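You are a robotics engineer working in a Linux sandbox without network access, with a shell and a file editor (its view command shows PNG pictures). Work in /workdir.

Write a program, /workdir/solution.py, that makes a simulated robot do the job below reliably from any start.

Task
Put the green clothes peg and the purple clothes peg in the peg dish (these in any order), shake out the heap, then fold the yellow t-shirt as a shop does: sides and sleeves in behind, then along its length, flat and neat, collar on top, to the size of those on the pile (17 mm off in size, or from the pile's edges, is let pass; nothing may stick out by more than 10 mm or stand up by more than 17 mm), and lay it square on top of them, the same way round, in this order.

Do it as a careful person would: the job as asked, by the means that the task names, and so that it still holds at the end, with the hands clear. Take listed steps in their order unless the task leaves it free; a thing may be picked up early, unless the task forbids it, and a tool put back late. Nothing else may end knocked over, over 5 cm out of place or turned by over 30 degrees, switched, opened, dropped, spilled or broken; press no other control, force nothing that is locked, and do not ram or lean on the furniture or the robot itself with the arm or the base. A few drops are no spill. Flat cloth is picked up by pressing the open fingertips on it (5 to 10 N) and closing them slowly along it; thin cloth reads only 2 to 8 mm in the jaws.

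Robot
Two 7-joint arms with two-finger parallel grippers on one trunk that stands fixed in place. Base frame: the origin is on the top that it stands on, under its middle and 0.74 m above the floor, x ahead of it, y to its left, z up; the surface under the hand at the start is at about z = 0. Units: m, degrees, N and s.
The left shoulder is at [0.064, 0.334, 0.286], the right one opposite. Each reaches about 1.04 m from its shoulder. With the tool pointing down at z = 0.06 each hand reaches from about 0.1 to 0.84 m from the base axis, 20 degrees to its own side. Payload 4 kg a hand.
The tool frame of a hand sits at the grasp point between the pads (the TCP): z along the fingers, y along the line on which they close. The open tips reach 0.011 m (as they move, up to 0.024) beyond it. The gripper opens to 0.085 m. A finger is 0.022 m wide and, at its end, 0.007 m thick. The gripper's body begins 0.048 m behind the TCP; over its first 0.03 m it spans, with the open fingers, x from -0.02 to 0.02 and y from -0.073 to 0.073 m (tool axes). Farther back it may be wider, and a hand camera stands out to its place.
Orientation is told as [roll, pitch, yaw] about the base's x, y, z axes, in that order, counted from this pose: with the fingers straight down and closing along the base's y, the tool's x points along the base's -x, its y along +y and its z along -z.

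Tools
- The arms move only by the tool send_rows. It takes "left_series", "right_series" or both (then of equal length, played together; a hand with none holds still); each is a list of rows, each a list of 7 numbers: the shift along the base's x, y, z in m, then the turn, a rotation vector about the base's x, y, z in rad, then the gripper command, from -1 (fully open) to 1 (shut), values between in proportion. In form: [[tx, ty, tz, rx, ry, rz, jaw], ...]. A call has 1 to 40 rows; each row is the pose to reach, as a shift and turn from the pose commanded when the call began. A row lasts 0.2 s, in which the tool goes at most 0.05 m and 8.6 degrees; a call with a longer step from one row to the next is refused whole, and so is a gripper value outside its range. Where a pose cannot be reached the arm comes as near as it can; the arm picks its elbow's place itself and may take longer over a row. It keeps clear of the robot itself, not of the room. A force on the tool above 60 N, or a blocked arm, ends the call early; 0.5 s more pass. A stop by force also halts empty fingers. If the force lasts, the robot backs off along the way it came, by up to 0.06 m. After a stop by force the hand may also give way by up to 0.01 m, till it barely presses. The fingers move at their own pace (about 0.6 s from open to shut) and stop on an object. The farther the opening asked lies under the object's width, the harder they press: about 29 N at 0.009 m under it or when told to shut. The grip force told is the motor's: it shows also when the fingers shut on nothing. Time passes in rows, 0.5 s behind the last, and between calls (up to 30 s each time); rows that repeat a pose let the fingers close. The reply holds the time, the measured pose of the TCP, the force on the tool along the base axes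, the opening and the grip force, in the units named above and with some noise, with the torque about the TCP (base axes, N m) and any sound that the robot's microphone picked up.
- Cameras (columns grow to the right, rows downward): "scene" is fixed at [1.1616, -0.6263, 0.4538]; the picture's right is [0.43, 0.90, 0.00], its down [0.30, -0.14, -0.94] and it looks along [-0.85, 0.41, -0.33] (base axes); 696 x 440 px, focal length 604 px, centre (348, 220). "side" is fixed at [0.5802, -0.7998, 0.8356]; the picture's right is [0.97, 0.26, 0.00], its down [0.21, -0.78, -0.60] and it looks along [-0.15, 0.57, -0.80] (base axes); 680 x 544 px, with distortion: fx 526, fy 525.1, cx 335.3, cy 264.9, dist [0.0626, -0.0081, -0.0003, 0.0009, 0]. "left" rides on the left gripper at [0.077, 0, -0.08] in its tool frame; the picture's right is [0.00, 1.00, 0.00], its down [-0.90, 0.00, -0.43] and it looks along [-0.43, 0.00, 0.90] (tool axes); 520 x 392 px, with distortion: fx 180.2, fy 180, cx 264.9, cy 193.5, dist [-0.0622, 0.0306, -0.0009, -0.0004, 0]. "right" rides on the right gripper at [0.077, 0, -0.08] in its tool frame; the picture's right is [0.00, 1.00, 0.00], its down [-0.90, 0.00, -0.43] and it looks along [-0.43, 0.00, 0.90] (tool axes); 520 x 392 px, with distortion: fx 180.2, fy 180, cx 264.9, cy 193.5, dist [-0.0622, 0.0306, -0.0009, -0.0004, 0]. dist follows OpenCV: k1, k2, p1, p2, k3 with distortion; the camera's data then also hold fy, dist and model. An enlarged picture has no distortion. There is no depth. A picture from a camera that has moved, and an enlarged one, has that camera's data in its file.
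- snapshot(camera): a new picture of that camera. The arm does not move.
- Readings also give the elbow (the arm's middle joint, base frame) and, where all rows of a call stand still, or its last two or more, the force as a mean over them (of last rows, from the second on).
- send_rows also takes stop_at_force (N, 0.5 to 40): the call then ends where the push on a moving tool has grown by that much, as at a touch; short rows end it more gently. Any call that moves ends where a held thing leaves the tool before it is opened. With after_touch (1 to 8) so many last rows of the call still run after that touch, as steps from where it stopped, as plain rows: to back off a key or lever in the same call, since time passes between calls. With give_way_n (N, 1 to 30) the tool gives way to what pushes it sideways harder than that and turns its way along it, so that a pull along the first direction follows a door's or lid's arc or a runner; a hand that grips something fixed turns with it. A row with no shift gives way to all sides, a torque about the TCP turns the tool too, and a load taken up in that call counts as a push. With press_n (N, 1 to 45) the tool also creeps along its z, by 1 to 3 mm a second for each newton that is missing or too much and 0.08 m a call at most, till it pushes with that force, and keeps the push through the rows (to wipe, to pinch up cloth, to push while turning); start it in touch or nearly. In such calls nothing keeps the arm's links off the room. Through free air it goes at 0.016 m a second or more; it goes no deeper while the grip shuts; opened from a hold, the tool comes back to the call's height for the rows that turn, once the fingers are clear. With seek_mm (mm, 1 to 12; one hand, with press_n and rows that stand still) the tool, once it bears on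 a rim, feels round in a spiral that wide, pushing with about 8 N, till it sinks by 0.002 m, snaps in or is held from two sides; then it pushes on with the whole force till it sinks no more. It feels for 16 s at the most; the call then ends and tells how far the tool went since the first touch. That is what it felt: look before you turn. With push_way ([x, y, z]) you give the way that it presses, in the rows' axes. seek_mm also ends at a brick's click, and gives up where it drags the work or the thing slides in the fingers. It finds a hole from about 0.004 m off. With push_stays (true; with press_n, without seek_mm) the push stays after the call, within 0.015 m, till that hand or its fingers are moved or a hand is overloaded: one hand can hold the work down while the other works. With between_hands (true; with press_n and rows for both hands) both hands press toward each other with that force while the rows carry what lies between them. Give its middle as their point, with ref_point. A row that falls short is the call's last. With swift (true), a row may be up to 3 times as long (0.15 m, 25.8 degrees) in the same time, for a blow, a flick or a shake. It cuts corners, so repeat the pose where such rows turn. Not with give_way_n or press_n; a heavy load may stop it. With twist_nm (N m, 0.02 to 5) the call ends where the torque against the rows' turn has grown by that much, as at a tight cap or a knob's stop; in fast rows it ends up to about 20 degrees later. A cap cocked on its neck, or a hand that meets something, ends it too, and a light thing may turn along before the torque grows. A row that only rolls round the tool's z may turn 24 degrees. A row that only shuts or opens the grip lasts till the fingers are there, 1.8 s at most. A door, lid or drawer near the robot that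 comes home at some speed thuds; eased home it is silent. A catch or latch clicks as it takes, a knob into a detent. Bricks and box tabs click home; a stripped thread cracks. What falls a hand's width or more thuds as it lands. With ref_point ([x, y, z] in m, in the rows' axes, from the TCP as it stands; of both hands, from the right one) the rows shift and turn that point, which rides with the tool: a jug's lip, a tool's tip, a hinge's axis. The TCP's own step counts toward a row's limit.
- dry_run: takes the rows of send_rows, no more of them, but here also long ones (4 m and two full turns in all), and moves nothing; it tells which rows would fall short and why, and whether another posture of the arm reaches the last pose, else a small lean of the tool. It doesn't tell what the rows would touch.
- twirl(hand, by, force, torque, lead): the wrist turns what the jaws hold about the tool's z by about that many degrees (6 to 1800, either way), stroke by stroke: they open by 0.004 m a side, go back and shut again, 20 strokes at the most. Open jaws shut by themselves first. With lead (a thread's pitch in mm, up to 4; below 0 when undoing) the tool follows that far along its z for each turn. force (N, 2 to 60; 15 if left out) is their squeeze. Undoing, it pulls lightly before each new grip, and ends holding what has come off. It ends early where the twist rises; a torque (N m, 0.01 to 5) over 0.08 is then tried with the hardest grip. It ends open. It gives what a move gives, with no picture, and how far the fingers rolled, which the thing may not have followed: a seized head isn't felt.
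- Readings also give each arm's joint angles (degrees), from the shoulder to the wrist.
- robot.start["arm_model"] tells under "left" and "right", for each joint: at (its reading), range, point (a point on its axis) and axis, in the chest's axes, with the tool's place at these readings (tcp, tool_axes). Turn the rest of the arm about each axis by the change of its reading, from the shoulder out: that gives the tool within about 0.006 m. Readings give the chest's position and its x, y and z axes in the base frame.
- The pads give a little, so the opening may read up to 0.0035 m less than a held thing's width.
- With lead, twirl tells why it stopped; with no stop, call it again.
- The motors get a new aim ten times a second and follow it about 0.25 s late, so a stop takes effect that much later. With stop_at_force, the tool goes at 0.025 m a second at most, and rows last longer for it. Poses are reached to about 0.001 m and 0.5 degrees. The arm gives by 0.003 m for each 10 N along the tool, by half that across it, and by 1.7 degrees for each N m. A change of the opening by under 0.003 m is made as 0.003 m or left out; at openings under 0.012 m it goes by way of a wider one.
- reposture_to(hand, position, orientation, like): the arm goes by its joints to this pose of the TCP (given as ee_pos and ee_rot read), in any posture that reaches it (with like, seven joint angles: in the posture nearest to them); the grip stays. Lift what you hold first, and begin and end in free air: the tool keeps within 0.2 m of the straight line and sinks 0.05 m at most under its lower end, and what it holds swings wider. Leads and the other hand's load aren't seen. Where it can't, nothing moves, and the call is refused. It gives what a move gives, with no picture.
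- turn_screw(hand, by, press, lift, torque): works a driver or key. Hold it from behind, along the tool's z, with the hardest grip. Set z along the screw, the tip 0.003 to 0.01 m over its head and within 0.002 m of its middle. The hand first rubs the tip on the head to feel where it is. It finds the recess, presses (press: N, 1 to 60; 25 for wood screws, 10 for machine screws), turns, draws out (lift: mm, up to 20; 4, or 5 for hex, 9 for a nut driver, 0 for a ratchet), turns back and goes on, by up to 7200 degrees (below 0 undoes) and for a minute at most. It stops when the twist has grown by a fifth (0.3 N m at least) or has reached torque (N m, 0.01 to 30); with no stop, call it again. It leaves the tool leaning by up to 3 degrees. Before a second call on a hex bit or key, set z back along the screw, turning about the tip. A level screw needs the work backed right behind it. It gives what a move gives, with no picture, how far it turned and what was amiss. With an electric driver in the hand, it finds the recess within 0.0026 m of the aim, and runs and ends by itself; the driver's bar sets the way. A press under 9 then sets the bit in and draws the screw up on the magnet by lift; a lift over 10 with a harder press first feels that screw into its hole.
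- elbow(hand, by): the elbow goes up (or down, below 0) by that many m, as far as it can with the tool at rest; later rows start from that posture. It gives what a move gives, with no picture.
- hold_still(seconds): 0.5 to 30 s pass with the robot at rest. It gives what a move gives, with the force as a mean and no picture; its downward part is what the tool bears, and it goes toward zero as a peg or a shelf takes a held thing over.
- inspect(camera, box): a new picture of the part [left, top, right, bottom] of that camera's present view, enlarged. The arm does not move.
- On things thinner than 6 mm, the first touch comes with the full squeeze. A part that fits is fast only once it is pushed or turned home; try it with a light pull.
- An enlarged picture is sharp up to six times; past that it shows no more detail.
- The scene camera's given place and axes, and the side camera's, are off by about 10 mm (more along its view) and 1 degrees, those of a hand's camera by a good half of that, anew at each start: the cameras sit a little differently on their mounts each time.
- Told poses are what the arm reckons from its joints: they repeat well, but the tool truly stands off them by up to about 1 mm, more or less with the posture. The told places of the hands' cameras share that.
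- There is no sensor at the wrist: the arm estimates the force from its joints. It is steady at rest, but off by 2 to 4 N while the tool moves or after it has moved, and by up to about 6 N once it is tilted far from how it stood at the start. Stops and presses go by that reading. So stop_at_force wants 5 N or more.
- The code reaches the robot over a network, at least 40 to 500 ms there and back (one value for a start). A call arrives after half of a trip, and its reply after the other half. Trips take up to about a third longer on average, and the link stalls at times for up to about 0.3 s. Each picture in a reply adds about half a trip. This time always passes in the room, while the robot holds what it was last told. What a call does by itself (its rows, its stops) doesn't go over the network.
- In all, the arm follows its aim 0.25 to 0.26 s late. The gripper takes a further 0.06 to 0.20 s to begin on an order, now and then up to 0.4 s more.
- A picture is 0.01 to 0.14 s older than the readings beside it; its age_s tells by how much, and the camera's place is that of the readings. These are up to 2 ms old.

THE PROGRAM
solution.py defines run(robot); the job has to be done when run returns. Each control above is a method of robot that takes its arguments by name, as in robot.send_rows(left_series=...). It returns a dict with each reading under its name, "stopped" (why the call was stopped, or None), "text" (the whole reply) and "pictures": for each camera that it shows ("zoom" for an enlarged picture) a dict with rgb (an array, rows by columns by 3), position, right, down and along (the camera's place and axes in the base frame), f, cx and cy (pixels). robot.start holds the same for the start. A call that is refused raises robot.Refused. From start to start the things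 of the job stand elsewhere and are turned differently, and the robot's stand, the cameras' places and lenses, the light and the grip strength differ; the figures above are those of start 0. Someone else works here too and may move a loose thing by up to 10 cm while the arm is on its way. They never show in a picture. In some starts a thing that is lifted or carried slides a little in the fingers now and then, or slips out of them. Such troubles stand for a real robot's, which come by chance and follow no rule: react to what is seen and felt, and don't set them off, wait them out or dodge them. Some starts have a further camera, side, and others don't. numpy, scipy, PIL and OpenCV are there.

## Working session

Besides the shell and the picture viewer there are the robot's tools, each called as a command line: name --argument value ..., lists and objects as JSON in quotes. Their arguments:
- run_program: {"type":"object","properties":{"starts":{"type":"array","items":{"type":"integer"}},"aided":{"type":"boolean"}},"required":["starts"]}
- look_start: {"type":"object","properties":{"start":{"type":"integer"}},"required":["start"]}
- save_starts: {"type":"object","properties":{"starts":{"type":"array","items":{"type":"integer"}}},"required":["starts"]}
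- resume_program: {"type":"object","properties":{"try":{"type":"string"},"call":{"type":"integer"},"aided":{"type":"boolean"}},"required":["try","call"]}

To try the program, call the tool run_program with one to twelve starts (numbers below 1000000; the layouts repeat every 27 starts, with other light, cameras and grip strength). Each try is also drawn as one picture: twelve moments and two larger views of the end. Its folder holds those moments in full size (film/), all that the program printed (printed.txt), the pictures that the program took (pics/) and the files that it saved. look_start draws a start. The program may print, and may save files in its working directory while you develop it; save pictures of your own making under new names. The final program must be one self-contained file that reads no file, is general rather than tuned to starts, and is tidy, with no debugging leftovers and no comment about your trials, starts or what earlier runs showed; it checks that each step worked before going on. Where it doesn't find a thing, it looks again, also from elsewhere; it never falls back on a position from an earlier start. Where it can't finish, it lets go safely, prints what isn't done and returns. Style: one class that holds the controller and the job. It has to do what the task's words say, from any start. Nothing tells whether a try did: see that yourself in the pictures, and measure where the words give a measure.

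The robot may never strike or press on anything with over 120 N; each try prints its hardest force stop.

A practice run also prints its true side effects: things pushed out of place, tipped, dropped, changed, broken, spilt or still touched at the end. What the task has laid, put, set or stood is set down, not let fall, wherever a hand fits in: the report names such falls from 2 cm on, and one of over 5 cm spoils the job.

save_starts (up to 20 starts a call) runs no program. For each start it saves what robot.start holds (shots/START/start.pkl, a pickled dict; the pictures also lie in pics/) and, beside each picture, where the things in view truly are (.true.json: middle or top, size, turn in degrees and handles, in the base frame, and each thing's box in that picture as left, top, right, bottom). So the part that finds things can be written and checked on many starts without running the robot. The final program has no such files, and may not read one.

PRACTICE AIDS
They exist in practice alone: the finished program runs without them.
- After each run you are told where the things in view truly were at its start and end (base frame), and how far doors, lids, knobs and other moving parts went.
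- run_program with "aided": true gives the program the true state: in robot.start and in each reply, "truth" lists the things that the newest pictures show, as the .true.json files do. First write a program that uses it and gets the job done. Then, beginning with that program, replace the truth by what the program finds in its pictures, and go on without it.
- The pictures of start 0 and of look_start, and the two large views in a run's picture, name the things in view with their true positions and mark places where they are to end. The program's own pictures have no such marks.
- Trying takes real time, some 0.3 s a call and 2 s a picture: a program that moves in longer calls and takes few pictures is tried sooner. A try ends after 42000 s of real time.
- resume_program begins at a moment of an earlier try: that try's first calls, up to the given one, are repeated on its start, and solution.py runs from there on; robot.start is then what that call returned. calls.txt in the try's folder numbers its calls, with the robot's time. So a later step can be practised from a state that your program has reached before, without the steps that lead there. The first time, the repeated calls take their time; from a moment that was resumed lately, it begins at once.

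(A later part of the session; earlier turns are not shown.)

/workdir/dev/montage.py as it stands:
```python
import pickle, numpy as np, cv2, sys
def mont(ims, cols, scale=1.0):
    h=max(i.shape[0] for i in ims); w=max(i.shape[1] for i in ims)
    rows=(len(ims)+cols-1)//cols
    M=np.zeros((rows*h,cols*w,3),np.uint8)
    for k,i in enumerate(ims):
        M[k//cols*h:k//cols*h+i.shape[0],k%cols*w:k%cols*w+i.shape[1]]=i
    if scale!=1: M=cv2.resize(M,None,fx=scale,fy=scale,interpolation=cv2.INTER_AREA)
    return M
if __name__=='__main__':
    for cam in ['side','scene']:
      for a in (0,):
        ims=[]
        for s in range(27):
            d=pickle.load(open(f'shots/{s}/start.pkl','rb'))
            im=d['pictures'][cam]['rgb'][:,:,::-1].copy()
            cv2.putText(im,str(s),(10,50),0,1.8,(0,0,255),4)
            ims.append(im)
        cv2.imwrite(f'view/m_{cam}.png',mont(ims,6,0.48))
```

```bash
cd /workdir && cat dev/rev.py dev/tr.py dev/lg; W=220 dev/lg 014_start179 014_start42 014_start121 014_start135
```

```text
"""rev.py run [kinds] [from] [to]: montage of the dev pictures of a try"""
import sys,glob,cv2,numpy as np
sys.path.insert(0,'/workdir/dev')
from montage import mont
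def cell(f,w=400,h=330):
    im=cv2.imread(f)
    if f.endswith('_a.jpg'):
        b,g,r=np.moveaxis(np.int32(im),2,0); red=cv2.erode(np.uint8((b<.55*g)&(g>.66*r)&(g>50)),np.ones((9,9)))>0; y,x=np.nonzero(red)
        if len(x): cx,cy=(x.min()+x.max())//2,(y.min()+y.max())//2; r=max(np.ptp(x),np.ptp(y))//2+40; im=cv2.getRectSubPix(im,(int(2*r*w/h),int(2*r)),(float(cx),float(cy)))
    k=min(w/im.shape[1],h/im.shape[0]); im=cv2.resize(im,None,fx=k,fy=k,interpolation=cv2.INTER_AREA); out=np.zeros((h,w,3),'u1'); out[:im.shape[0],:im.shape[1]]=im[:h,:w]
    cv2.putText(out,f.split('/')[-2].split('start')[1]+' '+f.split('/')[-1][2:-4],(3,14),0,.5,(255,255,255),1); return out
def files(run,kinds='a,side,scene',t0=0,t1=9999):
    return [f for f in sorted(glob.glob(f'/workdir/runs/{run}/v_*.jpg')) if f[:-4].split('_')[-1] in kinds.split(',') and float(t0)<=float(f.split('/')[-1].split('_')[1])<=float(t1)]
def out(fs,cols=4,w=400,h=330): cv2.imwrite('/workdir/view/cat.png',mont([cell(f,w,h) for f in fs],cols,1))
if __name__=='__main__':
    fs=[f for r in sys.argv[1].split(',') for f in files(r,*sys.argv[2:])]; print(len(fs)); out(fs,5 if len(fs)>16 else 4,*((360,300) if len(fs)>16 else (400,330)))
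"""tr.py run...: true corners of the shirt in its own frame at each dev shot"""
import sys,re,ast,numpy as np
np.set_printoptions(suppress=True,precision=0,linewidth=220)
for run in sys.argv[1:]:
    print('==',run); L=[l for l in open(f'/workdir/runs/{run}/log.txt') if 'TRUTH' in l]
    for l in L[-12:]:
        t=re.search(r't=([\d.]+)',l)[1]; d=ast.literal_eval(l[l.index('{'):]); o=np.array(d['own_corners']); n=np.array(d['neck']); c=np.array(d['centre'])
        print(t,'top %3.0f mean %3.0f'%(d['top_z']*1e3,c[2]*1e3),'hem gap %3.0f'%(np.linalg.norm(o[0]-o[1])*1e3),'cuff gap %3.0f'%(np.linalg.norm(o[2]-o[3])*1e3),'hem-neck %3.0f'%(np.linalg.norm(o[:2].mean(0)-n)*1e3),'z',o[:,2]*1e3,int(n[2]*1e3),'open',d['lies_open'])
#!/bin/bash
for r in "$@"; do echo "== $r"; grep -E -v '^\[[0-9]*s t=[0-9.]*\]    ' /workdir/runs/$r/log.txt | grep -E -v 'TRUTH|sites|calibr|survey|counter|\] (dish|pegs|put|pile)' | sed 's/array//g; s/  */ /g' | cut -c1-${W:-210}; grep SHORT /workdir/runs/$r/log.txt | sed 's/  */ /g' | cut -c1-420; done
== 014_start179
[719s t=172.4] shirt [ 0.5126 0.3126 298.4875] body [0.0842 0.2671 0.2752] sleeves 0.2424105155249605 0.2584690761630764 hem False up False [(2.52, 0.26, 0.209, 103, 115, 0.06), (2.83, 0.26, 0.205, 99, 139, 0.061)]
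[728s t=172.4] lay 1.011083269234721 [([ 0.6694, 0.3025, -149.7072]), ([ 0.5049, 0.2014, 30.2928])] [ 0.43 0.3683 -90. ]
[791s t=193.5] edge left 41 2.23606797749979
[794s t=193.5] edge right 40 1.2071067811865475
[1299s t=210.7] span 0.4799999999999999
[1759s t=233.1] shirt [ 0.4413 0.0777 94.7353] body [0.0027 0.1224 0.1312] sleeves 0.05503841685596178 0.06818501700344877 hem True up True [(0.44, 0.312, 0.306, 106, 96, 0.145), (3.06, 0.316, 0.262, 113, 89, 0.013)]
[1761s t=233.1] lay 2.181574648704992 [([ 0.5801, 0.1126, 93.8574]), ([ 0.3021, 0.0977, 91.8408])] [ 0.3896 0.2571 -120. ]
[1800s t=248.9] edge left 40 1.0
[1801s t=248.9] edge right 41 1.4142135623730951
[2103s t=263.1] span 0.29799999999999993
[2385s t=279.4] shirt [ 0.3993 0.2722 237.3407] body [0.0016 0.0046 0.0162] sleeves 0.010097121596332055 0.07677137288875649 hem True up False [(0.51, 0.314, 0.31, 106, 101, 0.138), (3.15, 0.232, 0.224, 109, 132, 0.041)]
[2385s t=279.4] fold 0.08248675675985542 [([ 0.5017, 0.1823, 147.3407]), ([ 0.4057, -0.117 , 147.3407])]
[2411s t=291.5] edge left 39 2.8284271247461903
[2413s t=291.5] edge right 40 2.0
[2731s t=308.2] side -1 -0.087 [ 0.3982 0.2748 238.7152] [[-0.0849, 0.1565], [-0.0861, 0.1565], [-0.0852, 0.1599], [-0.0839, 0.1663], [-0.0816, 0.1725], [-0.0828, 0.1744]]
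[2731s t=308.2] fold 0.5734244428447494 [([ 0.2716, 0.3294, 328.7152]), ([ 0.081 , 0.0406, 328.7152])]
[2759s t=320.6] edge left 38 1.4142135623730951
[2761s t=320.6] edge right 40 2.8284271247461903
[3001s t=335.7] side 1 0.09124541048314458 [ 0.3993 0.2736 238.894 ] [[-0.0844, 0.093], [-0.0858, 0.0969], [-0.0859, 0.0984], [-0.0833, 0.0958], [-0.0832, 0.0936], [-0.0865, 0.0926]]
[3001s t=335.7] strip [ 0.2817 0.09 239.0734] [0.1815 0.4483] -0.2185775595959693
[3001s t=335.7] fold 0.6761754432621749 [([ 0.448 , 0.2255, 239.0734]), ([ 0.3216, 0.2986, 239.0734])]
[3043s t=350.6] edge left 39 2.8284271247461903
[3045s t=350.6] edge right 41 4.123105625617661
[3396s t=368.4] folded [-0.0973 0.0035] [0.1034 0.234 ]
[3414s t=374.5] packet [ 0.2196 -0.0127 241.4052] [0.1939 0.2321] 1.1613013218434507
[3450s t=388.3] edge left 40 1.4142135623730951
[3452s t=388.3] edge right 38 3.0
[4211s t=418.2] placed [0.003 0.0016] 1.9626189058290606 [0.1976 0.2057] [-0.0965 -0.1043] [0.1059 0.1053]
[1670s t=224.2] release 7 l [0.627, 0.369, 0.004, 0.0, 0.0, 88.713, 0.024] F[0.0, 0.5, 1.2] g0.0239 J[-12, 54, -17, 77, 18, 51, 82] r [0.159, 0.369, 0.008, 0.539, 23.994, 268.713, 0.024] F[-0.3, -0.5, 0.5] g0.0239 J[63, 60, -24, 68, 12, 37, 6] SHORT [[0.6332, 0.3675, 0.0279], [0.1713, 0.3614, 0.0354]] ['left_joint angles: [-12.9, 54.3, -17.5, 77.3, 18.7, 51.1, 82.1]', 'right_joint angles: [63.9, 60.4, -24.2, 68.3, 12
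[1690s t=225.2] move 3 l [0.627, 0.369, 0.004, 0.0, 0.0, 88.713, 0.024] F[0.8, -0.5, 0.7] g0.0239 J[-13, 54, -17, 77, 18, 50, 82] r [0.159, 0.369, 0.008, 0.539, 23.994, 268.713, 0.024] F[-0.3, -0.2, 0.1] g0.0239 J[63, 60, -24, 68, 12, 37, 6] SHORT [[0.6309, 0.3692, 0.0279], [0.1715, 0.3614, 0.0354]] ['left_joint angles: [-13.1, 54.0, -17.5, 77.9, 18.7, 50.7, 82.2]', 'right_joint angles: [63.8, 60.5, -24.2, 68.2, 12.5
== 014_start42
[734s t=177.2] shirt [ 0.7435 -0.3202 81.7284] body [0.0833 0.2757 0.2861] sleeves 0.22995393545726045 0.27494084455188744 hem False up False [(2.79, 0.26, 0.209, 104, 121, 0.054), (2.81, 0.262, 0.205, 100, 136, 0.063)]
[748s t=177.2] lay 1.2474878312376478 [([ 0.7982, -0.281 , 158.8564]), ([ 0.6165, -0.2144, -21.1436])] [ 0.5342 0.0611 -120. ]
[836s t=206.2] edge left 40 2.8284271247461903
[839s t=206.2] edge right 41 2.0
[1293s t=223.6] span 0.47999999999999987
[1712s t=243.3] shirt [ 0.3921 -0.1921 63.6161] body [0.0029 0.1209 0.1297] sleeves 0.05732185173640129 0.06785940352137966 hem True up True [(0.47, 0.312, 0.307, 106, 99, 0.088), (2.67, 0.318, 0.282, 99, 91, 0.01)]
[1714s t=243.3] lay 1.2705275082855152 [([ 0.531 , -0.2329, 63.0267]), ([ 0.2803, -0.1062, 64.074 ])] [ 0.4796 0.0871 -120. ]
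[1769s t=263.3] edge left 40 2.8284271247461903
[1771s t=263.3] edge right 41 3.1622776601683795
[1996s t=275.5] span 0.29800000000000004
[2280s t=293.6] shirt [ 0.4867 0.0938 240.7011] body [0.001 0.0028 0.0061] sleeves 0.01140105791485022 0.012576880989791971 hem True up False [(0.32, 0.316, 0.313, 94, 96, 0.164), (2.98, 0.33, 0.313, 98, 132, 0.011)]
[2280s t=293.6] fold 0.07392681741405238 [([ 0.597 , 0.0104, 150.7011]), ([ 0.5104, -0.2933, 150.7011])]
[2315s t=310.3] edge left 40 2.23606797749979
[2317s t=310.3] edge right 43 1.0
[2628s t=328.4] side -1 -0.087 [ 0.4866 0.0955 240.8784] [[-0.0864, 0.1565], [-0.0866, 0.1559], [-0.0872, 0.1589], [-0.0865, 0.214], [-0.085, 0.2434], [-0.0858, 0.182]]
[2628s t=328.4] fold 0.14748508943452368 [([ 0.3586, 0.1454, 330.8784]), ([ 0.1407, -0.0819, 330.8784])]
[2661s t=343.2] edge left 41 1.0
[2663s t=343.2] edge right 40 2.0
[2949s t=361.0] side 1 0.08944794154514242 [ 0.4852 0.095 243.8469] [[-0.0878, 0.0867], [-0.0853, 0.0904], [-0.086, 0.0889], [-0.0874, 0.0849], [-0.0876, 0.085], [-0.0869, 0.0843]]
[2949s t=361.0] strip [ 0.3892 -0.0996 244.4633] [0.1748 0.4532] -0.21848195434035902
[2949s t=361.0] fold 0.48181548947445746 [([ 0.5381, 0.0426, 244.4633]), ([ 0.4116, 0.1164, 244.4633])]
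[2977s t=372.1] edge left 38 3.1622776601683795
[2980s t=372.1] edge right 42 2.23606797749979
[3331s t=389.9] folded [-0.0928 0.0083] [0.0886 0.2365]
[3346s t=395.4] packet [ 0.3387 -0.2111 244.4689] [0.1797 0.2283] 0.7832310146972139
[3386s t=410.6] edge left 39 2.0
[3389s t=410.6] edge right 40 5.0
[4140s t=450.4] placed [-0.0515 -0.0124] 12.983450139023944 [0.266 0.19 ] [-0.1992 -0.1138] [0.0783 0.0847]
== 014_start121
[677s t=153.3] shirt [ 0.5854 0.2543 314.1133] body [0.0842 0.2707 0.2802] sleeves 0.2387386772288171 0.26250096621840807 hem False up False [(2.08, 0.278, 0.229, 117, 99, 0.065), (2.57, 0.334, 0.247, 107, 99, 0.076)]
[685s t=153.3] lay 1.0868106879422377 [([ 0.7456, 0.2793, -139.7423]), ([ 0.6021, 0.1522, 40.2577])] [ 0.4232 0.134 -105. ]
[744s t=173.4] edge left 38 1.0
[745s t=173.4] edge right 40 2.0
[1269s t=190.9] span 0.4800000000000001
[1654s t=208.2] shirt [ 0.3582 -0.1534 78.803 ] body [0.003 0.1195 0.1285] sleeves 0.05556532656688323 0.07012476044831639 hem True up True [(0.69, 0.314, 0.307, 109, 108, 0.078), (3.06, 0.312, 0.267, 119, 87, 0.008)]
[1657s t=208.2] lay 2.6404845311285605 [([ 0.5006, -0.1577, 79.1866]), ([ 0.2269, -0.0979, 78.2149])] [ 0.4996 0.2671 -120. ]
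[1691s t=223.0] edge left 40 1.2071067811865475
[1692s t=223.0] edge right 39 3.0
[1849s t=231.3] span 0.29799999999999993
[2103s t=245.8] shirt [ 0.5217 0.295 242.5075] body [0.0011 0.0037 0.0089] sleeves 0.008753741143204576 0.029783579114042964 hem True up False [(0.63, 0.312, 0.307, 112, 106, 0.098), (2.76, 0.362, 0.342, 106, 96, 0.029)]
[2103s t=245.8] fold 0.03944424106348032 [([ 0.6327, 0.212 , 152.5075]), ([ 0.5696, -0.0864, 152.5075])]
[2125s t=255.9] edge left 37 2.23606797749979
[2126s t=255.9] edge right 40 1.4142135623730951
[2262s t=265.6] side -1 -0.087 [ 0.5267 0.2954 242.6021] [[-0.1559, 0.154], [-0.1561, 0.1582], [-0.1555, 0.1587], [-0.206, 0.1888], [-0.2282, 0.2293], [-0.1754, 0.1767]]
[2263s t=265.6] fold 0.039379969197952336 [([ 0.6345, 0.2077, 152.6021]), ([ 0.5611, -0.0808, 152.6021])]
[2294s t=280.2] edge left 37 2.0
[2295s t=280.2] edge right 38 2.8284271247461903
[2588s t=294.3] side -1 -0.087 [ 0.5245 0.2998 243.4684] [[-0.0852, 0.1548], [-0.0891, 0.1577], [-0.091, 0.1587], [-0.0916, 0.1895], [-0.0945, 0.2294], [-0.0938, 0.1775]]
[2588s t=294.3] fold 0.08308187967326318 [([ 0.3936, 0.3391, 333.4684]), ([ 0.1979, 0.0951, 333.4684])]
[2623s t=308.1] edge left 39 2.0
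[2624s t=308.1] edge right 41 2.8284271247461903
[2884s t=321.7] side 1 0.08538154898509476 [ 0.5221 0.3008 246.4322] [[-0.0892, 0.0832], [-0.0908, 0.0885], [-0.0913, 0.0921], [-0.0894, 0.0927], [-0.0927, 0.0955], [-0.0923, 0.0954]]
[2884s t=321.7] strip [ 0.435 0.102 245.6939] [0.1824 0.4495] -0.21882608313149168
[2885s t=321.7] fold 1.313332924076194 [([ 0.5819, 0.2498, 245.6939]), ([ 0.452 , 0.3168, 245.6939])]
[2922s t=335.7] edge left 41 1.4142135623730951
[2923s t=335.7] edge right 39 1.4142135623730951
[3054s t=349.6] strip [ 0.4337 0.1012 245.6646] [0.1829 0.444 ] -0.21865734016138505
[3054s t=349.6] fold 1.2901476507236864 [([ 0.5798, 0.2472, 245.6646]), ([ 0.4496, 0.3135, 245.6646])]
[3082s t=359.3] edge left 39 2.23606797749979
[3084s t=359.3] edge right 39 2.23606797749979
[3222s t=372.9] strip [ 0.4345 0.1019 245.5001] [0.183 0.4458] -0.21921107265821274
[3223s t=372.9] fold 1.3004089348589418 [([ 0.5805, 0.2461, 245.5001]), ([ 0.4514, 0.315 , 245.5001])]
[3251s t=382.6] edge left 38 2.23606797749979
[3252s t=382.6] edge right 39 2.23606797749979
[2399s t=285.1] pinch 5 l [0.635, 0.207, 0.002, 0.0, 0.0, 242.602, 0.0] F[1.7, 1.0, 1.3] g0.0027 J[15, 54, 7, 74, -7, 52, -69] r [0.562, -0.081, 0.002, 0.0, 0.0, 242.602, 0.0] F[0.1, -1.8, 0.8] g0.0015 J[18, 51, -14, 80, 16, 48, 24] SHORT stopped in row 5 (right hand): the held thing left the tool; the commanded pose is now the measured one [[0.6357, 0.2065, 0.0265], [0.5647, -0.0776, 0.036]] ['left_joint angles: [15
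== 014_start135
[665s t=162.9] shirt [ 0.7534 -0.1842 87.058 ] body [0.0833 0.2759 0.2898] sleeves 0.23145507163054413 0.27293564335984294 hem False up False [(2.05, 0.282, 0.231, 115, 101, 0.063), (2.53, 0.258, 0.209, 104, 116, 0.081)]
[673s t=162.9] lay 0.6178707929700986 [([ 0.8058, -0.1356, 167.6118]), ([ 0.616 , -0.0981, -12.3882])] [ 0.6211 0.0542 -150. ]
[731s t=183.5] edge left 40 1.4142135623730951
[733s t=183.5] edge right 41 2.0
[1222s t=201.2] span 0.48
[1617s t=218.9] shirt [ 0.364 -0.0991 32.7439] body [0.0038 0.118 0.1259] sleeves 0.05371562063040947 0.06472406885228515 hem True up True [(0.52, 0.314, 0.307, 107, 97, 0.095), (3.03, 0.334, 0.306, 97, 97, 0.006)]
[1620s t=218.9] lay 1.4687947648427797 [([ 0.4626, -0.207 , 31.3698]), ([ 0.3108, 0.0303, 34.4711])] [ 0.5871 0.0696 -150. ]
[1655s t=232.9] edge left 40 3.605551275463989
[1657s t=232.9] edge right 41 3.1622776601683795
[1848s t=244.4] span 0.29800000000000004
[2097s t=259.2] shirt [ 0.6034 0.0793 213.0672] body [0.0006 0.0029 0.0089] sleeves 0.009995564023192053 0.011579054198904556 hem True up False [(0.56, 0.316, 0.313, 93, 100, 0.054), (3.09, 0.294, 0.254, 100, 111, 0.013)
[2097s t=259.2] fold 0.1689732608343322 [([ 0.6671, -0.0445, 123.0672]), ([ 0.4557, -0.2761, 123.0672])]
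[2123s t=272.0] edge left 38 1.7071067811865475
[2125s t=272.0] edge right 41 2.0
[2255s t=283.2] side -1 -0.082 [ 0.6067 0.0769 213.3742] [[-0.1545, 0.1564], [-0.156, 0.1562], [-0.1559, 0.1611], [-0.2071, 0.217], [-0.2258, 0.2463], [-0.1794, 0.1857]]
[2256s t=283.2] fold 0.1616190039209669 [([ 0.6641, -0.0459, 123.3742]), ([ 0.438 , -0.2753, 123.3742])]
[2276s t=295.1] edge left 39 2.23606797749979
[2277s t=295.1] edge right 39 2.8284271247461903
[2598s t=311.5] side -1 -0.082 [ 0.6058 0.0818 214.1516] [[-0.0855, 0.1562], [-0.0881, 0.1559], [-0.087, 0.1619], [-0.0879, 0.2168], [-0.0892, 0.2444], [-0.0883, 0.1857]]
[2598s t=311.5] fold 0.01924428894243002 [([ 0.5132, 0.1836, 304.1516]), ([ 0.2179, 0.0829, 304.1516])]
[2630s t=325.9] edge left 38 3.605551275463989
[2632s t=325.9] edge right 41 2.0
[2865s t=340.6] side 1 0.07811599885731063 [ 0.6042 0.0819 217.8965] [[-0.0866, 0.0814], [-0.0879, 0.0845], [-0.0877, 0.0887], [-0.0901, 0.088], [-0.0922, 0.0917], [-0.0838, 0.0932]]
[2865s t=340.6] strip [ 0.4325 -0.0523 217.7424] [0.1771 0.4466] -0.21834622056930733
[2865s t=340.6] fold 0.46773249409609174 [([ 0.6332, 0.0108, 217.7424]), ([ 0.547 , 0.1286, 217.7424])]
[2897s t=353.1] edge left 38 2.23606797749979
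[2898s t=353.1] edge right 40 2.8284271247461903
[3222s t=369.5] folded [-0.0915 0.0161] [0.0966 0.2333]
[3236s t=373.6] packet [ 0.3313 -0.126 216.1831] [0.1849 0.2141] 1.4892674433534772
[3268s t=384.8] edge left 45 4.242640687119285
[3269s t=384.8] edge right 46 3.3839144678161843
[3969s t=410.0] placed [ 0.0033 -0.0107] 3.7281850534773753 [0.1909 0.24 ] [-0.1 -0.1305] [0.0998 0.1116]
[3930s t=404.0] release 4 l [0.36, -0.448, 0.13, 14.405, -26.991, 129.399, 0.024] F[-2.4, -0.2, 0.3] g0.0238 J[70, 59, 0, 45, 5, 44, -23] r [0.444, -0.551, 0.13, -3.808, 4.636, 129.399, 0.024] F[0.6, -0.1, -1.0] g0.0242 J[-27, 31, 6, 93, -5, 60, -14] SHORT stopped in row 4 (right hand): the held thing left the tool; the commanded pose is now the measured one [[0.3545, -0.4378, 0.1503], [0.4461, -0.5521, 0.1531]] ['le
```

View /workdir/runs/014_start179/film.png

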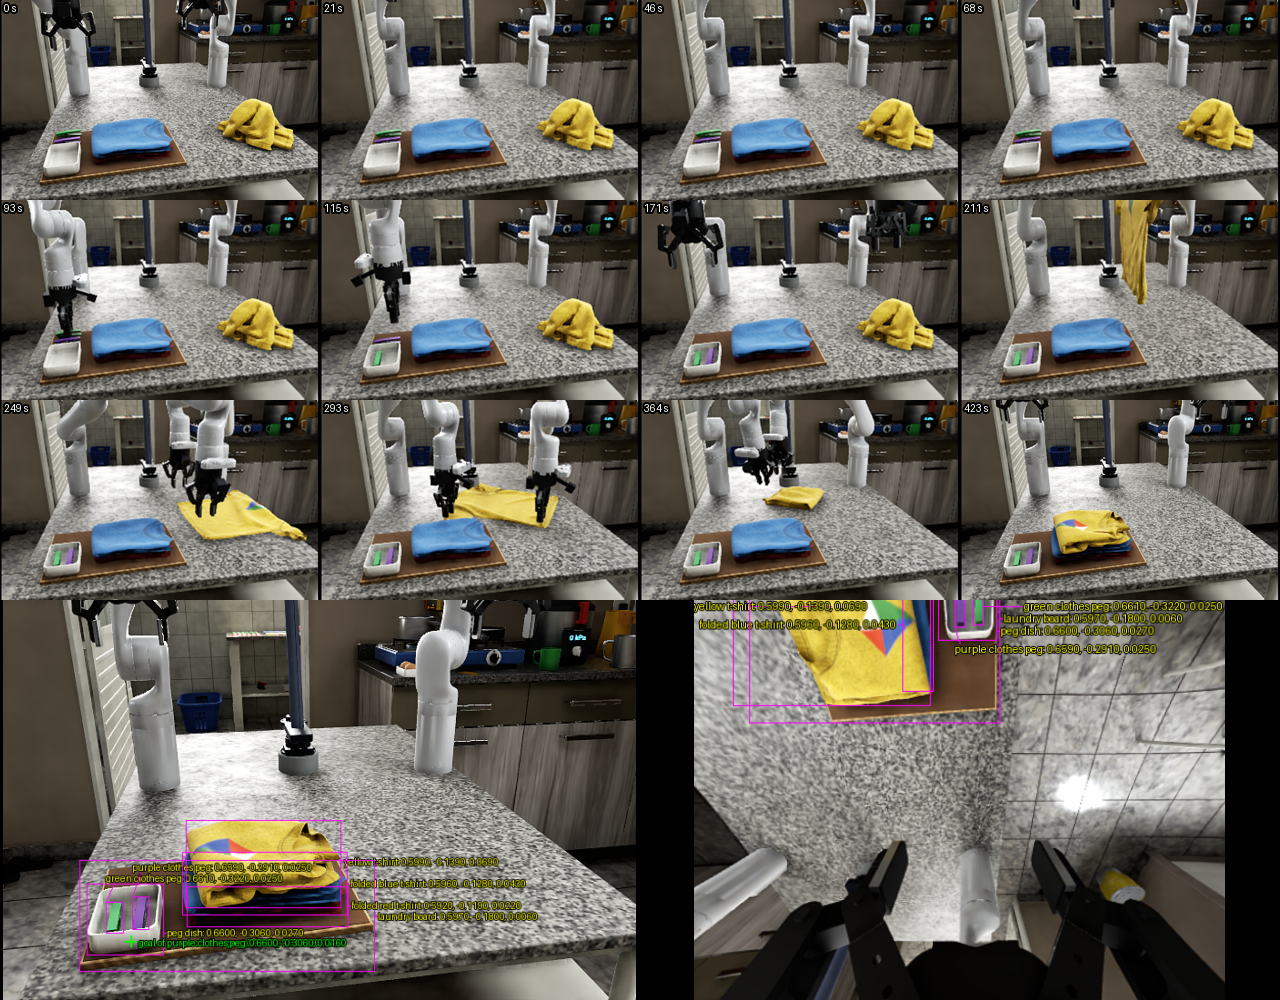

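```bash
cd /workdir && python3 dev/tr.py 014_start179 014_start42 014_start70 014_start103 014_start135; ls runs/014_start179/ | tr '\n' ' '; python3 dev/rev.py 014_start179 a,side,scene 365 999
```

```text
== 014_start179
264.2 top 481 mean 250 hem gap 314 cuff gap 350 hem-neck 422 z [471. 472. 114. 125.] 50 open 0.15
279.4 top  34 mean   5 hem gap 308 cuff gap 337 hem-neck 421 z [ 6.  6.  3. 17.] 2 open 0.92
308.2 top  34 mean   7 hem gap 177 cuff gap  51 hem-neck 425 z [ 6.  6. 16. 17.] 2 open 0.69
335.7 top  35 mean   8 hem gap  56 cuff gap  29 hem-neck 416 z [12.  6. 10.  5.] 2 open 0.52
360.3 top  37 mean  13 hem gap  58 cuff gap  29 hem-neck  40 z [13. 12. 10.  4.] 2 open 0.28
368.4 top  37 mean  13 hem gap  61 cuff gap  29 hem-neck  39 z [13. 14. 10.  5.] 2 open 0.28
393.6 top  35 mean  12 hem gap  60 cuff gap  28 hem-neck  38 z [9. 7. 9. 5.] 2 open 0.26
396.9 top 237 mean 120 hem gap  54 cuff gap  30 hem-neck  38 z [210. 201. 140. 158.] 228 open 0.09
403.4 top 274 mean 156 hem gap  57 cuff gap  32 hem-neck  39 z [245. 235. 172. 193.] 263 open 0.08
406.8 top 214 mean 107 hem gap  56 cuff gap  39 hem-neck  40 z [181. 170. 107. 133.] 200 open 0.16
409.5 top 104 mean  69 hem gap  59 cuff gap  41 hem-neck  33 z [67. 69. 71. 80.] 100 open 0.23
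418.2 top  95 mean  69 hem gap  54 cuff gap  39 hem-neck  28 z [64. 65. 71. 81.] 71 open 0.25
== 014_start42
276.8 top 482 mean 244 hem gap 310 cuff gap 356 hem-neck 430 z [465. 480. 118. 112.] 43 open 0.15
293.6 top  25 mean   4 hem gap 316 cuff gap 464 hem-neck 425 z [10.  7. 11. 10.] 2 open 0.97
328.4 top  34 mean   6 hem gap 178 cuff gap 184 hem-neck 430 z [10. 10. 15. 11.] 2 open 0.74
361.0 top  40 mean   9 hem gap  46 cuff gap  97 hem-neck 420 z [ 6. 10. 12. 36.] 2 open 0.5
381.6 top  36 mean  13 hem gap  50 cuff gap  91 hem-neck  39 z [16. 29. 11. 18.] 2 open 0.25
389.9 top  37 mean  14 hem gap  43 cuff gap  91 hem-neck  28 z [15.  7. 11. 18.] 2 open 0.26
416.0 top  36 mean  12 hem gap  41 cuff gap  90 hem-neck  27 z [13.  9. 10. 18.] 4 open 0.24
420.0 top 223 mean  92 hem gap  59 cuff gap  98 hem-neck 105 z [201. 197. 116.  59.] 153 open 0.14
427.3 top 258 mean  87 hem gap  80 cuff gap 102 hem-neck 316 z [235. 220.  21.  59.] 15 open 0.22
430.7 top 197 mean  70 hem gap  76 cuff gap 103 hem-neck 270 z [172. 186.  22.  59.] 15 open 0.23
433.7 top 112 mean  54 hem gap  39 cuff gap 102 hem-neck 234 z [61. 80. 21. 60.] 15 open 0.28
450.4 top 111 mean  54 hem gap  23 cuff gap 103 hem-neck 230 z [60. 70. 21. 60.] 14 open 0.29
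== 014_start70
349.3 top  27 mean   6 hem gap 191 cuff gap 189 hem-neck 423 z [ 0. 12. 12. 15.] 2 open 0.7
383.5 top  36 mean   8 hem gap  51 cuff gap  68 hem-neck 418 z [ 9. 12. 15. 18.] 2 open 0.52
408.1 top  36 mean   8 hem gap  54 cuff gap  68 hem-neck 419 z [ 8. 11. 15. 18.] 2 open 0.52
431.7 top  36 mean   8 hem gap  55 cuff gap  67 hem-neck 418 z [ 6. 11. 15. 18.] 2 open 0.51
452.4 top  43 mean  14 hem gap  80 cuff gap  70 hem-neck  51 z [31. 40. 10. 12.] 5 open 0.26
460.8 top  46 mean  14 hem gap  63 cuff gap  70 hem-neck  20 z [ 8. 11. 11. 14.] 2 open 0.27
486.1 top  43 mean  12 hem gap  60 cuff gap  69 hem-neck  20 z [ 4. 11. 10. 14.] 2 open 0.26
489.9 top 223 mean  52 hem gap  54 cuff gap  71 hem-neck 251 z [180. 202.  12.  16.] 2 open 0.25
496.5 top 254 mean  80 hem gap  55 cuff gap  63 hem-neck 327 z [208. 234.  12.  45.] 2 open 0.29
500.0 top 192 mean  62 hem gap  59 cuff gap  62 hem-neck 261 z [153. 162.  12.  45.] 2 open 0.28
503.1 top 119 mean  48 hem gap  68 cuff gap  61 hem-neck 219 z [64. 57. 12. 44.] 2 open 0.31
514.1 top 117 mean  46 hem gap  60 cuff gap  62 hem-neck 214 z [62. 63. 11. 43.] 2 open 0.31
== 014_start103
252.2 top 481 mean 248 hem gap 316 cuff gap 339 hem-neck 425 z [468. 476. 114. 119.] 47 open 0.17
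266.7 top  28 mean   4 hem gap 317 cuff gap 449 hem-neck 422 z [ 9.  9.  3. 25.] 2 open 0.96
294.6 top  28 mean   6 hem gap 193 cuff gap 187 hem-neck 425 z [ 9. 10.  8. 25.] 2 open 0.75
324.2 top  44 mean   8 hem gap  52 cuff gap  79 hem-neck 420 z [ 5. 10.  8. 18.] 2 open 0.54
346.1 top  43 mean  12 hem gap  42 cuff gap  82 hem-neck  35 z [14. 12.  7. 11.] 2 open 0.28
354.0 top  41 mean  12 hem gap  46 cuff gap  82 hem-neck  35 z [11.  7.  7. 11.] 2 open 0.28
376.6 top  41 mean  11 hem gap  41 cuff gap  81 hem-neck  31 z [ 8.  7.  8. 11.] 2 open 0.27
379.6 top 223 mean  90 hem gap  45 cuff gap  78 hem-neck  84 z [181. 181.  81. 133.] 135 open 0.15
386.7 top 258 mean 123 hem gap  60 cuff gap  77 hem-neck  93 z [209. 216. 115. 164.] 168 open 0.14
389.9 top 198 mean  95 hem gap  46 cuff gap  75 hem-neck 108 z [159. 172. 107. 111.] 131 open 0.21
393.7 top 115 mean  74 hem gap  42 cuff gap  66 hem-neck 109 z [59. 67. 97. 64.] 98 open 0.26
403.7 top 112 mean  74 hem gap  41 cuff gap  66 hem-neck 113 z [58. 64. 97. 66.] 101 open 0.27
== 014_start135
259.2 top  18 mean   4 hem gap 309 cuff gap 473 hem-neck 428 z [8. 9. 4. 6.] 4 open 0.98
283.2 top  24 mean   4 hem gap 306 cuff gap 455 hem-neck 425 z [8. 9. 2. 7.] 4 open 0.97
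311.5 top  31 mean   5 hem gap 172 cuff gap 206 hem-neck 428 z [ 8. 15. 12.  7.] 2 open 0.75
340.6 top  30 mean   8 hem gap  24 cuff gap  77 hem-neck 420 z [ 8. 15.  7. 23.] 2 open 0.5
362.3 top  45 mean  14 hem gap  50 cuff gap  82 hem-neck  25 z [ 4. 18.  6. 21.] 2 open 0.25
369.5 top  44 mean  14 hem gap  40 cuff gap  82 hem-neck  22 z [ 4.  5.  6. 20.] 2 open 0.25
389.8 top  41 mean  12 hem gap  40 cuff gap  83 hem-neck  24 z [ 4.  5.  6. 20.] 2 open 0.24
392.5 top 234 mean 130 hem gap  69 cuff gap  77 hem-neck  36 z [ 35.  34. 105.  93.] 7 open 0.09
395.8 top 272 mean 165 hem gap  69 cuff gap  60 hem-neck  38 z [ 70.  66. 135. 125.] 44 open 0.1
397.8 top 210 mean 115 hem gap  77 cuff gap  63 hem-neck  55 z [55. 56. 86. 68.] 41 open 0.18
400.0 top  96 mean  68 hem gap  80 cuff gap  67 hem-neck  50 z [58. 57. 78. 62.] 54 open 0.26
410.0 top  91 mean  68 hem gap  85 cuff gap  67 hem-neck  40 z [61. 57. 78. 62.] 55 open 0.29
calls.txt film film.png log.txt pics printed.txt solution.py state_138.pkl state_172.pkl state_233.pkl state_279.pkl state_308.pkl state_336.pkl state_374.pkl state_418.pkl state_68.pkl v_0172.4_a.jpg v_0172.4_scene.jpg v_0172.4_side.jpg v_0215.4_scene.jpg v_0215.4_side.jpg v_0233.1_a.jpg v_0233.1_scene.jpg v_0233.1_side.jpg v_0264.2_scene.jpg v_0264.2_side.jpg v_0279.4_a.jpg v_0279.4_scene.jpg v_0279.4_side.jpg v_0308.2_a.jpg v_0308.2_scene.jpg v_0308.2_side.jpg v_0335.7_a.jpg v_0335.7_scene.jpg v_0335.7_side.jpg v_0360.3_scene.jpg v_0360.3_side.jpg v_0368.4_a.jpg v_0368.4_scene.jpg v_0368.4_side.jpg v_0393.6_scene.jpg v_0393.6_side.jpg v_0396.9_scene.jpg v_0396.9_side.jpg v_0403.4_scene.jpg v_0403.4_side.jpg v_0406.8_scene.jpg v_0406.8_side.jpg v_0409.5_scene.jpg v_0409.5_side.jpg v_0418.2_a.jpg v_0418.2_scene.jpg v_0418.2_side.jpg 16
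```

View /workdir/view/cat.png

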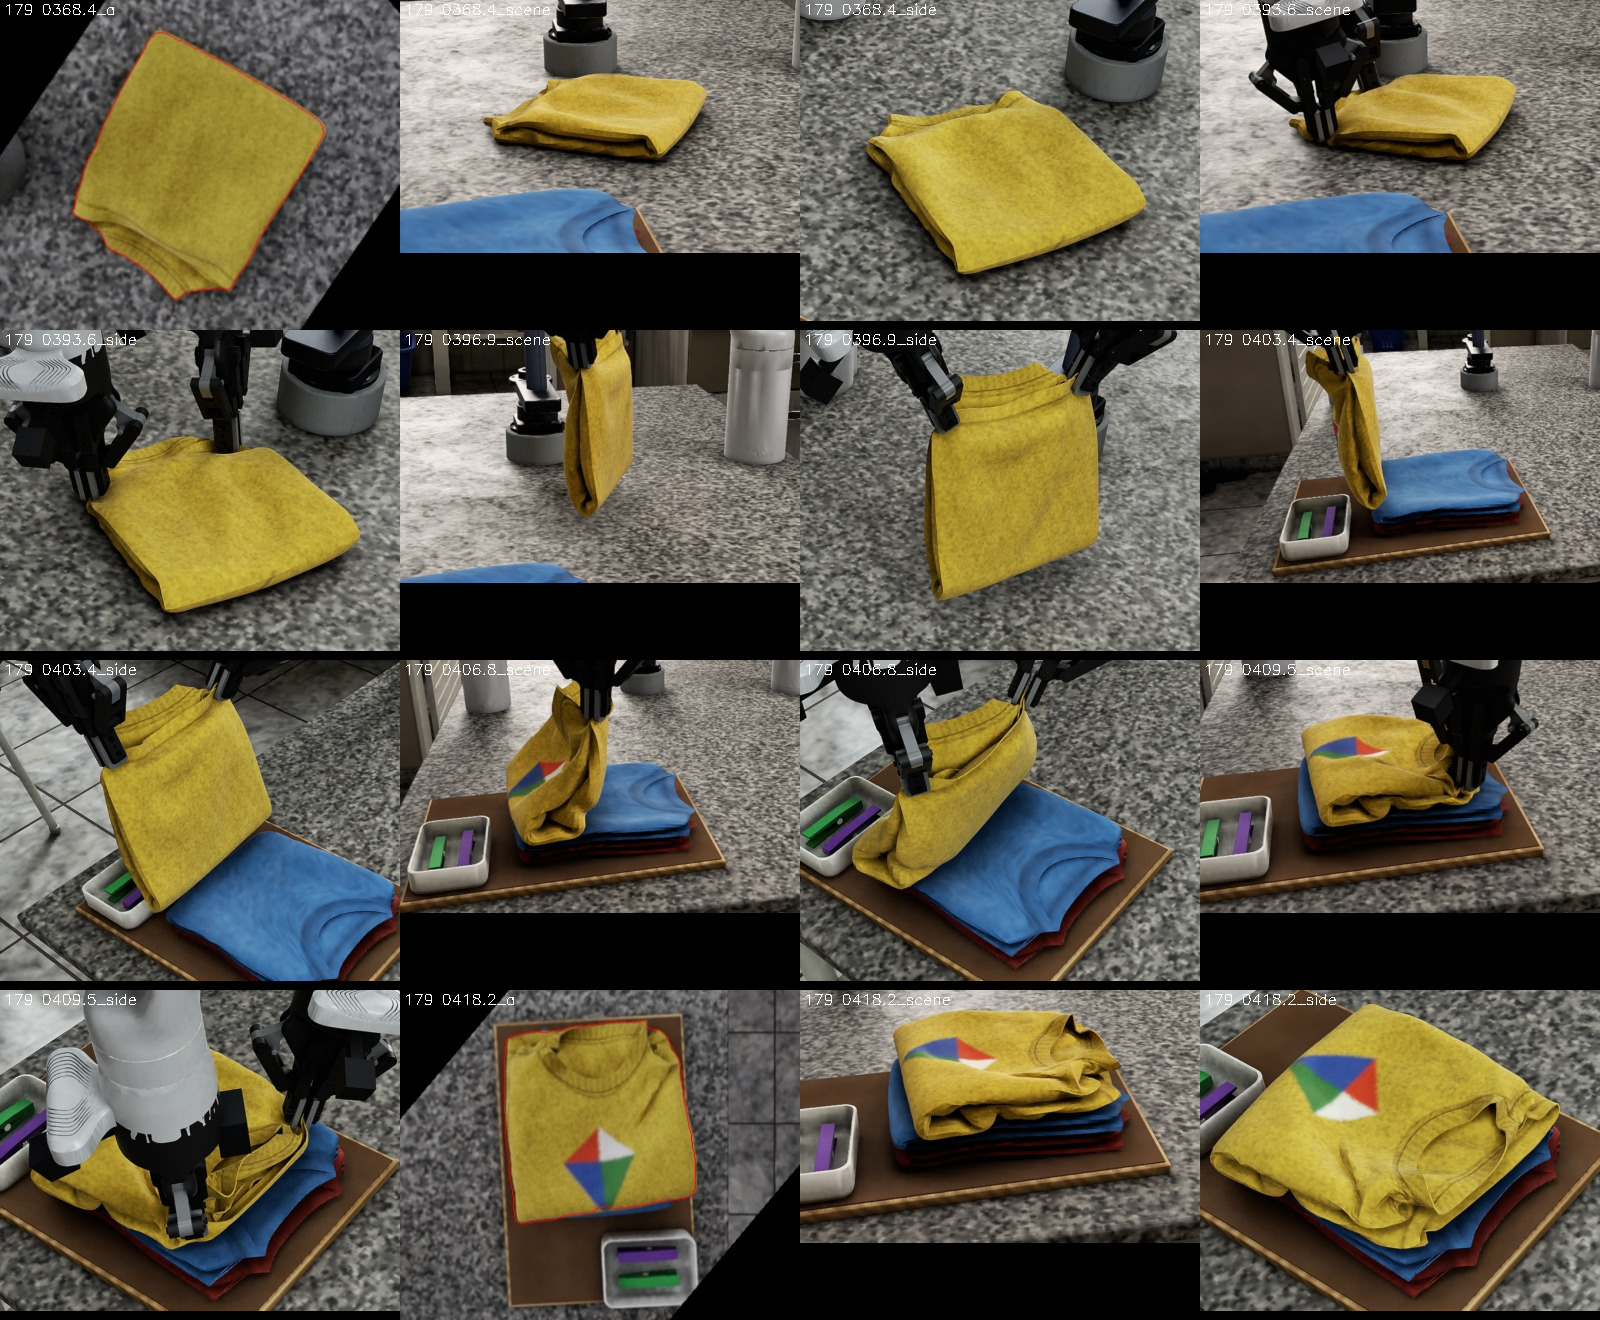

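```bash
cd /workdir && python3 dev/rev.py 014_start135 a,side,scene 365 999
```

```text
16
```

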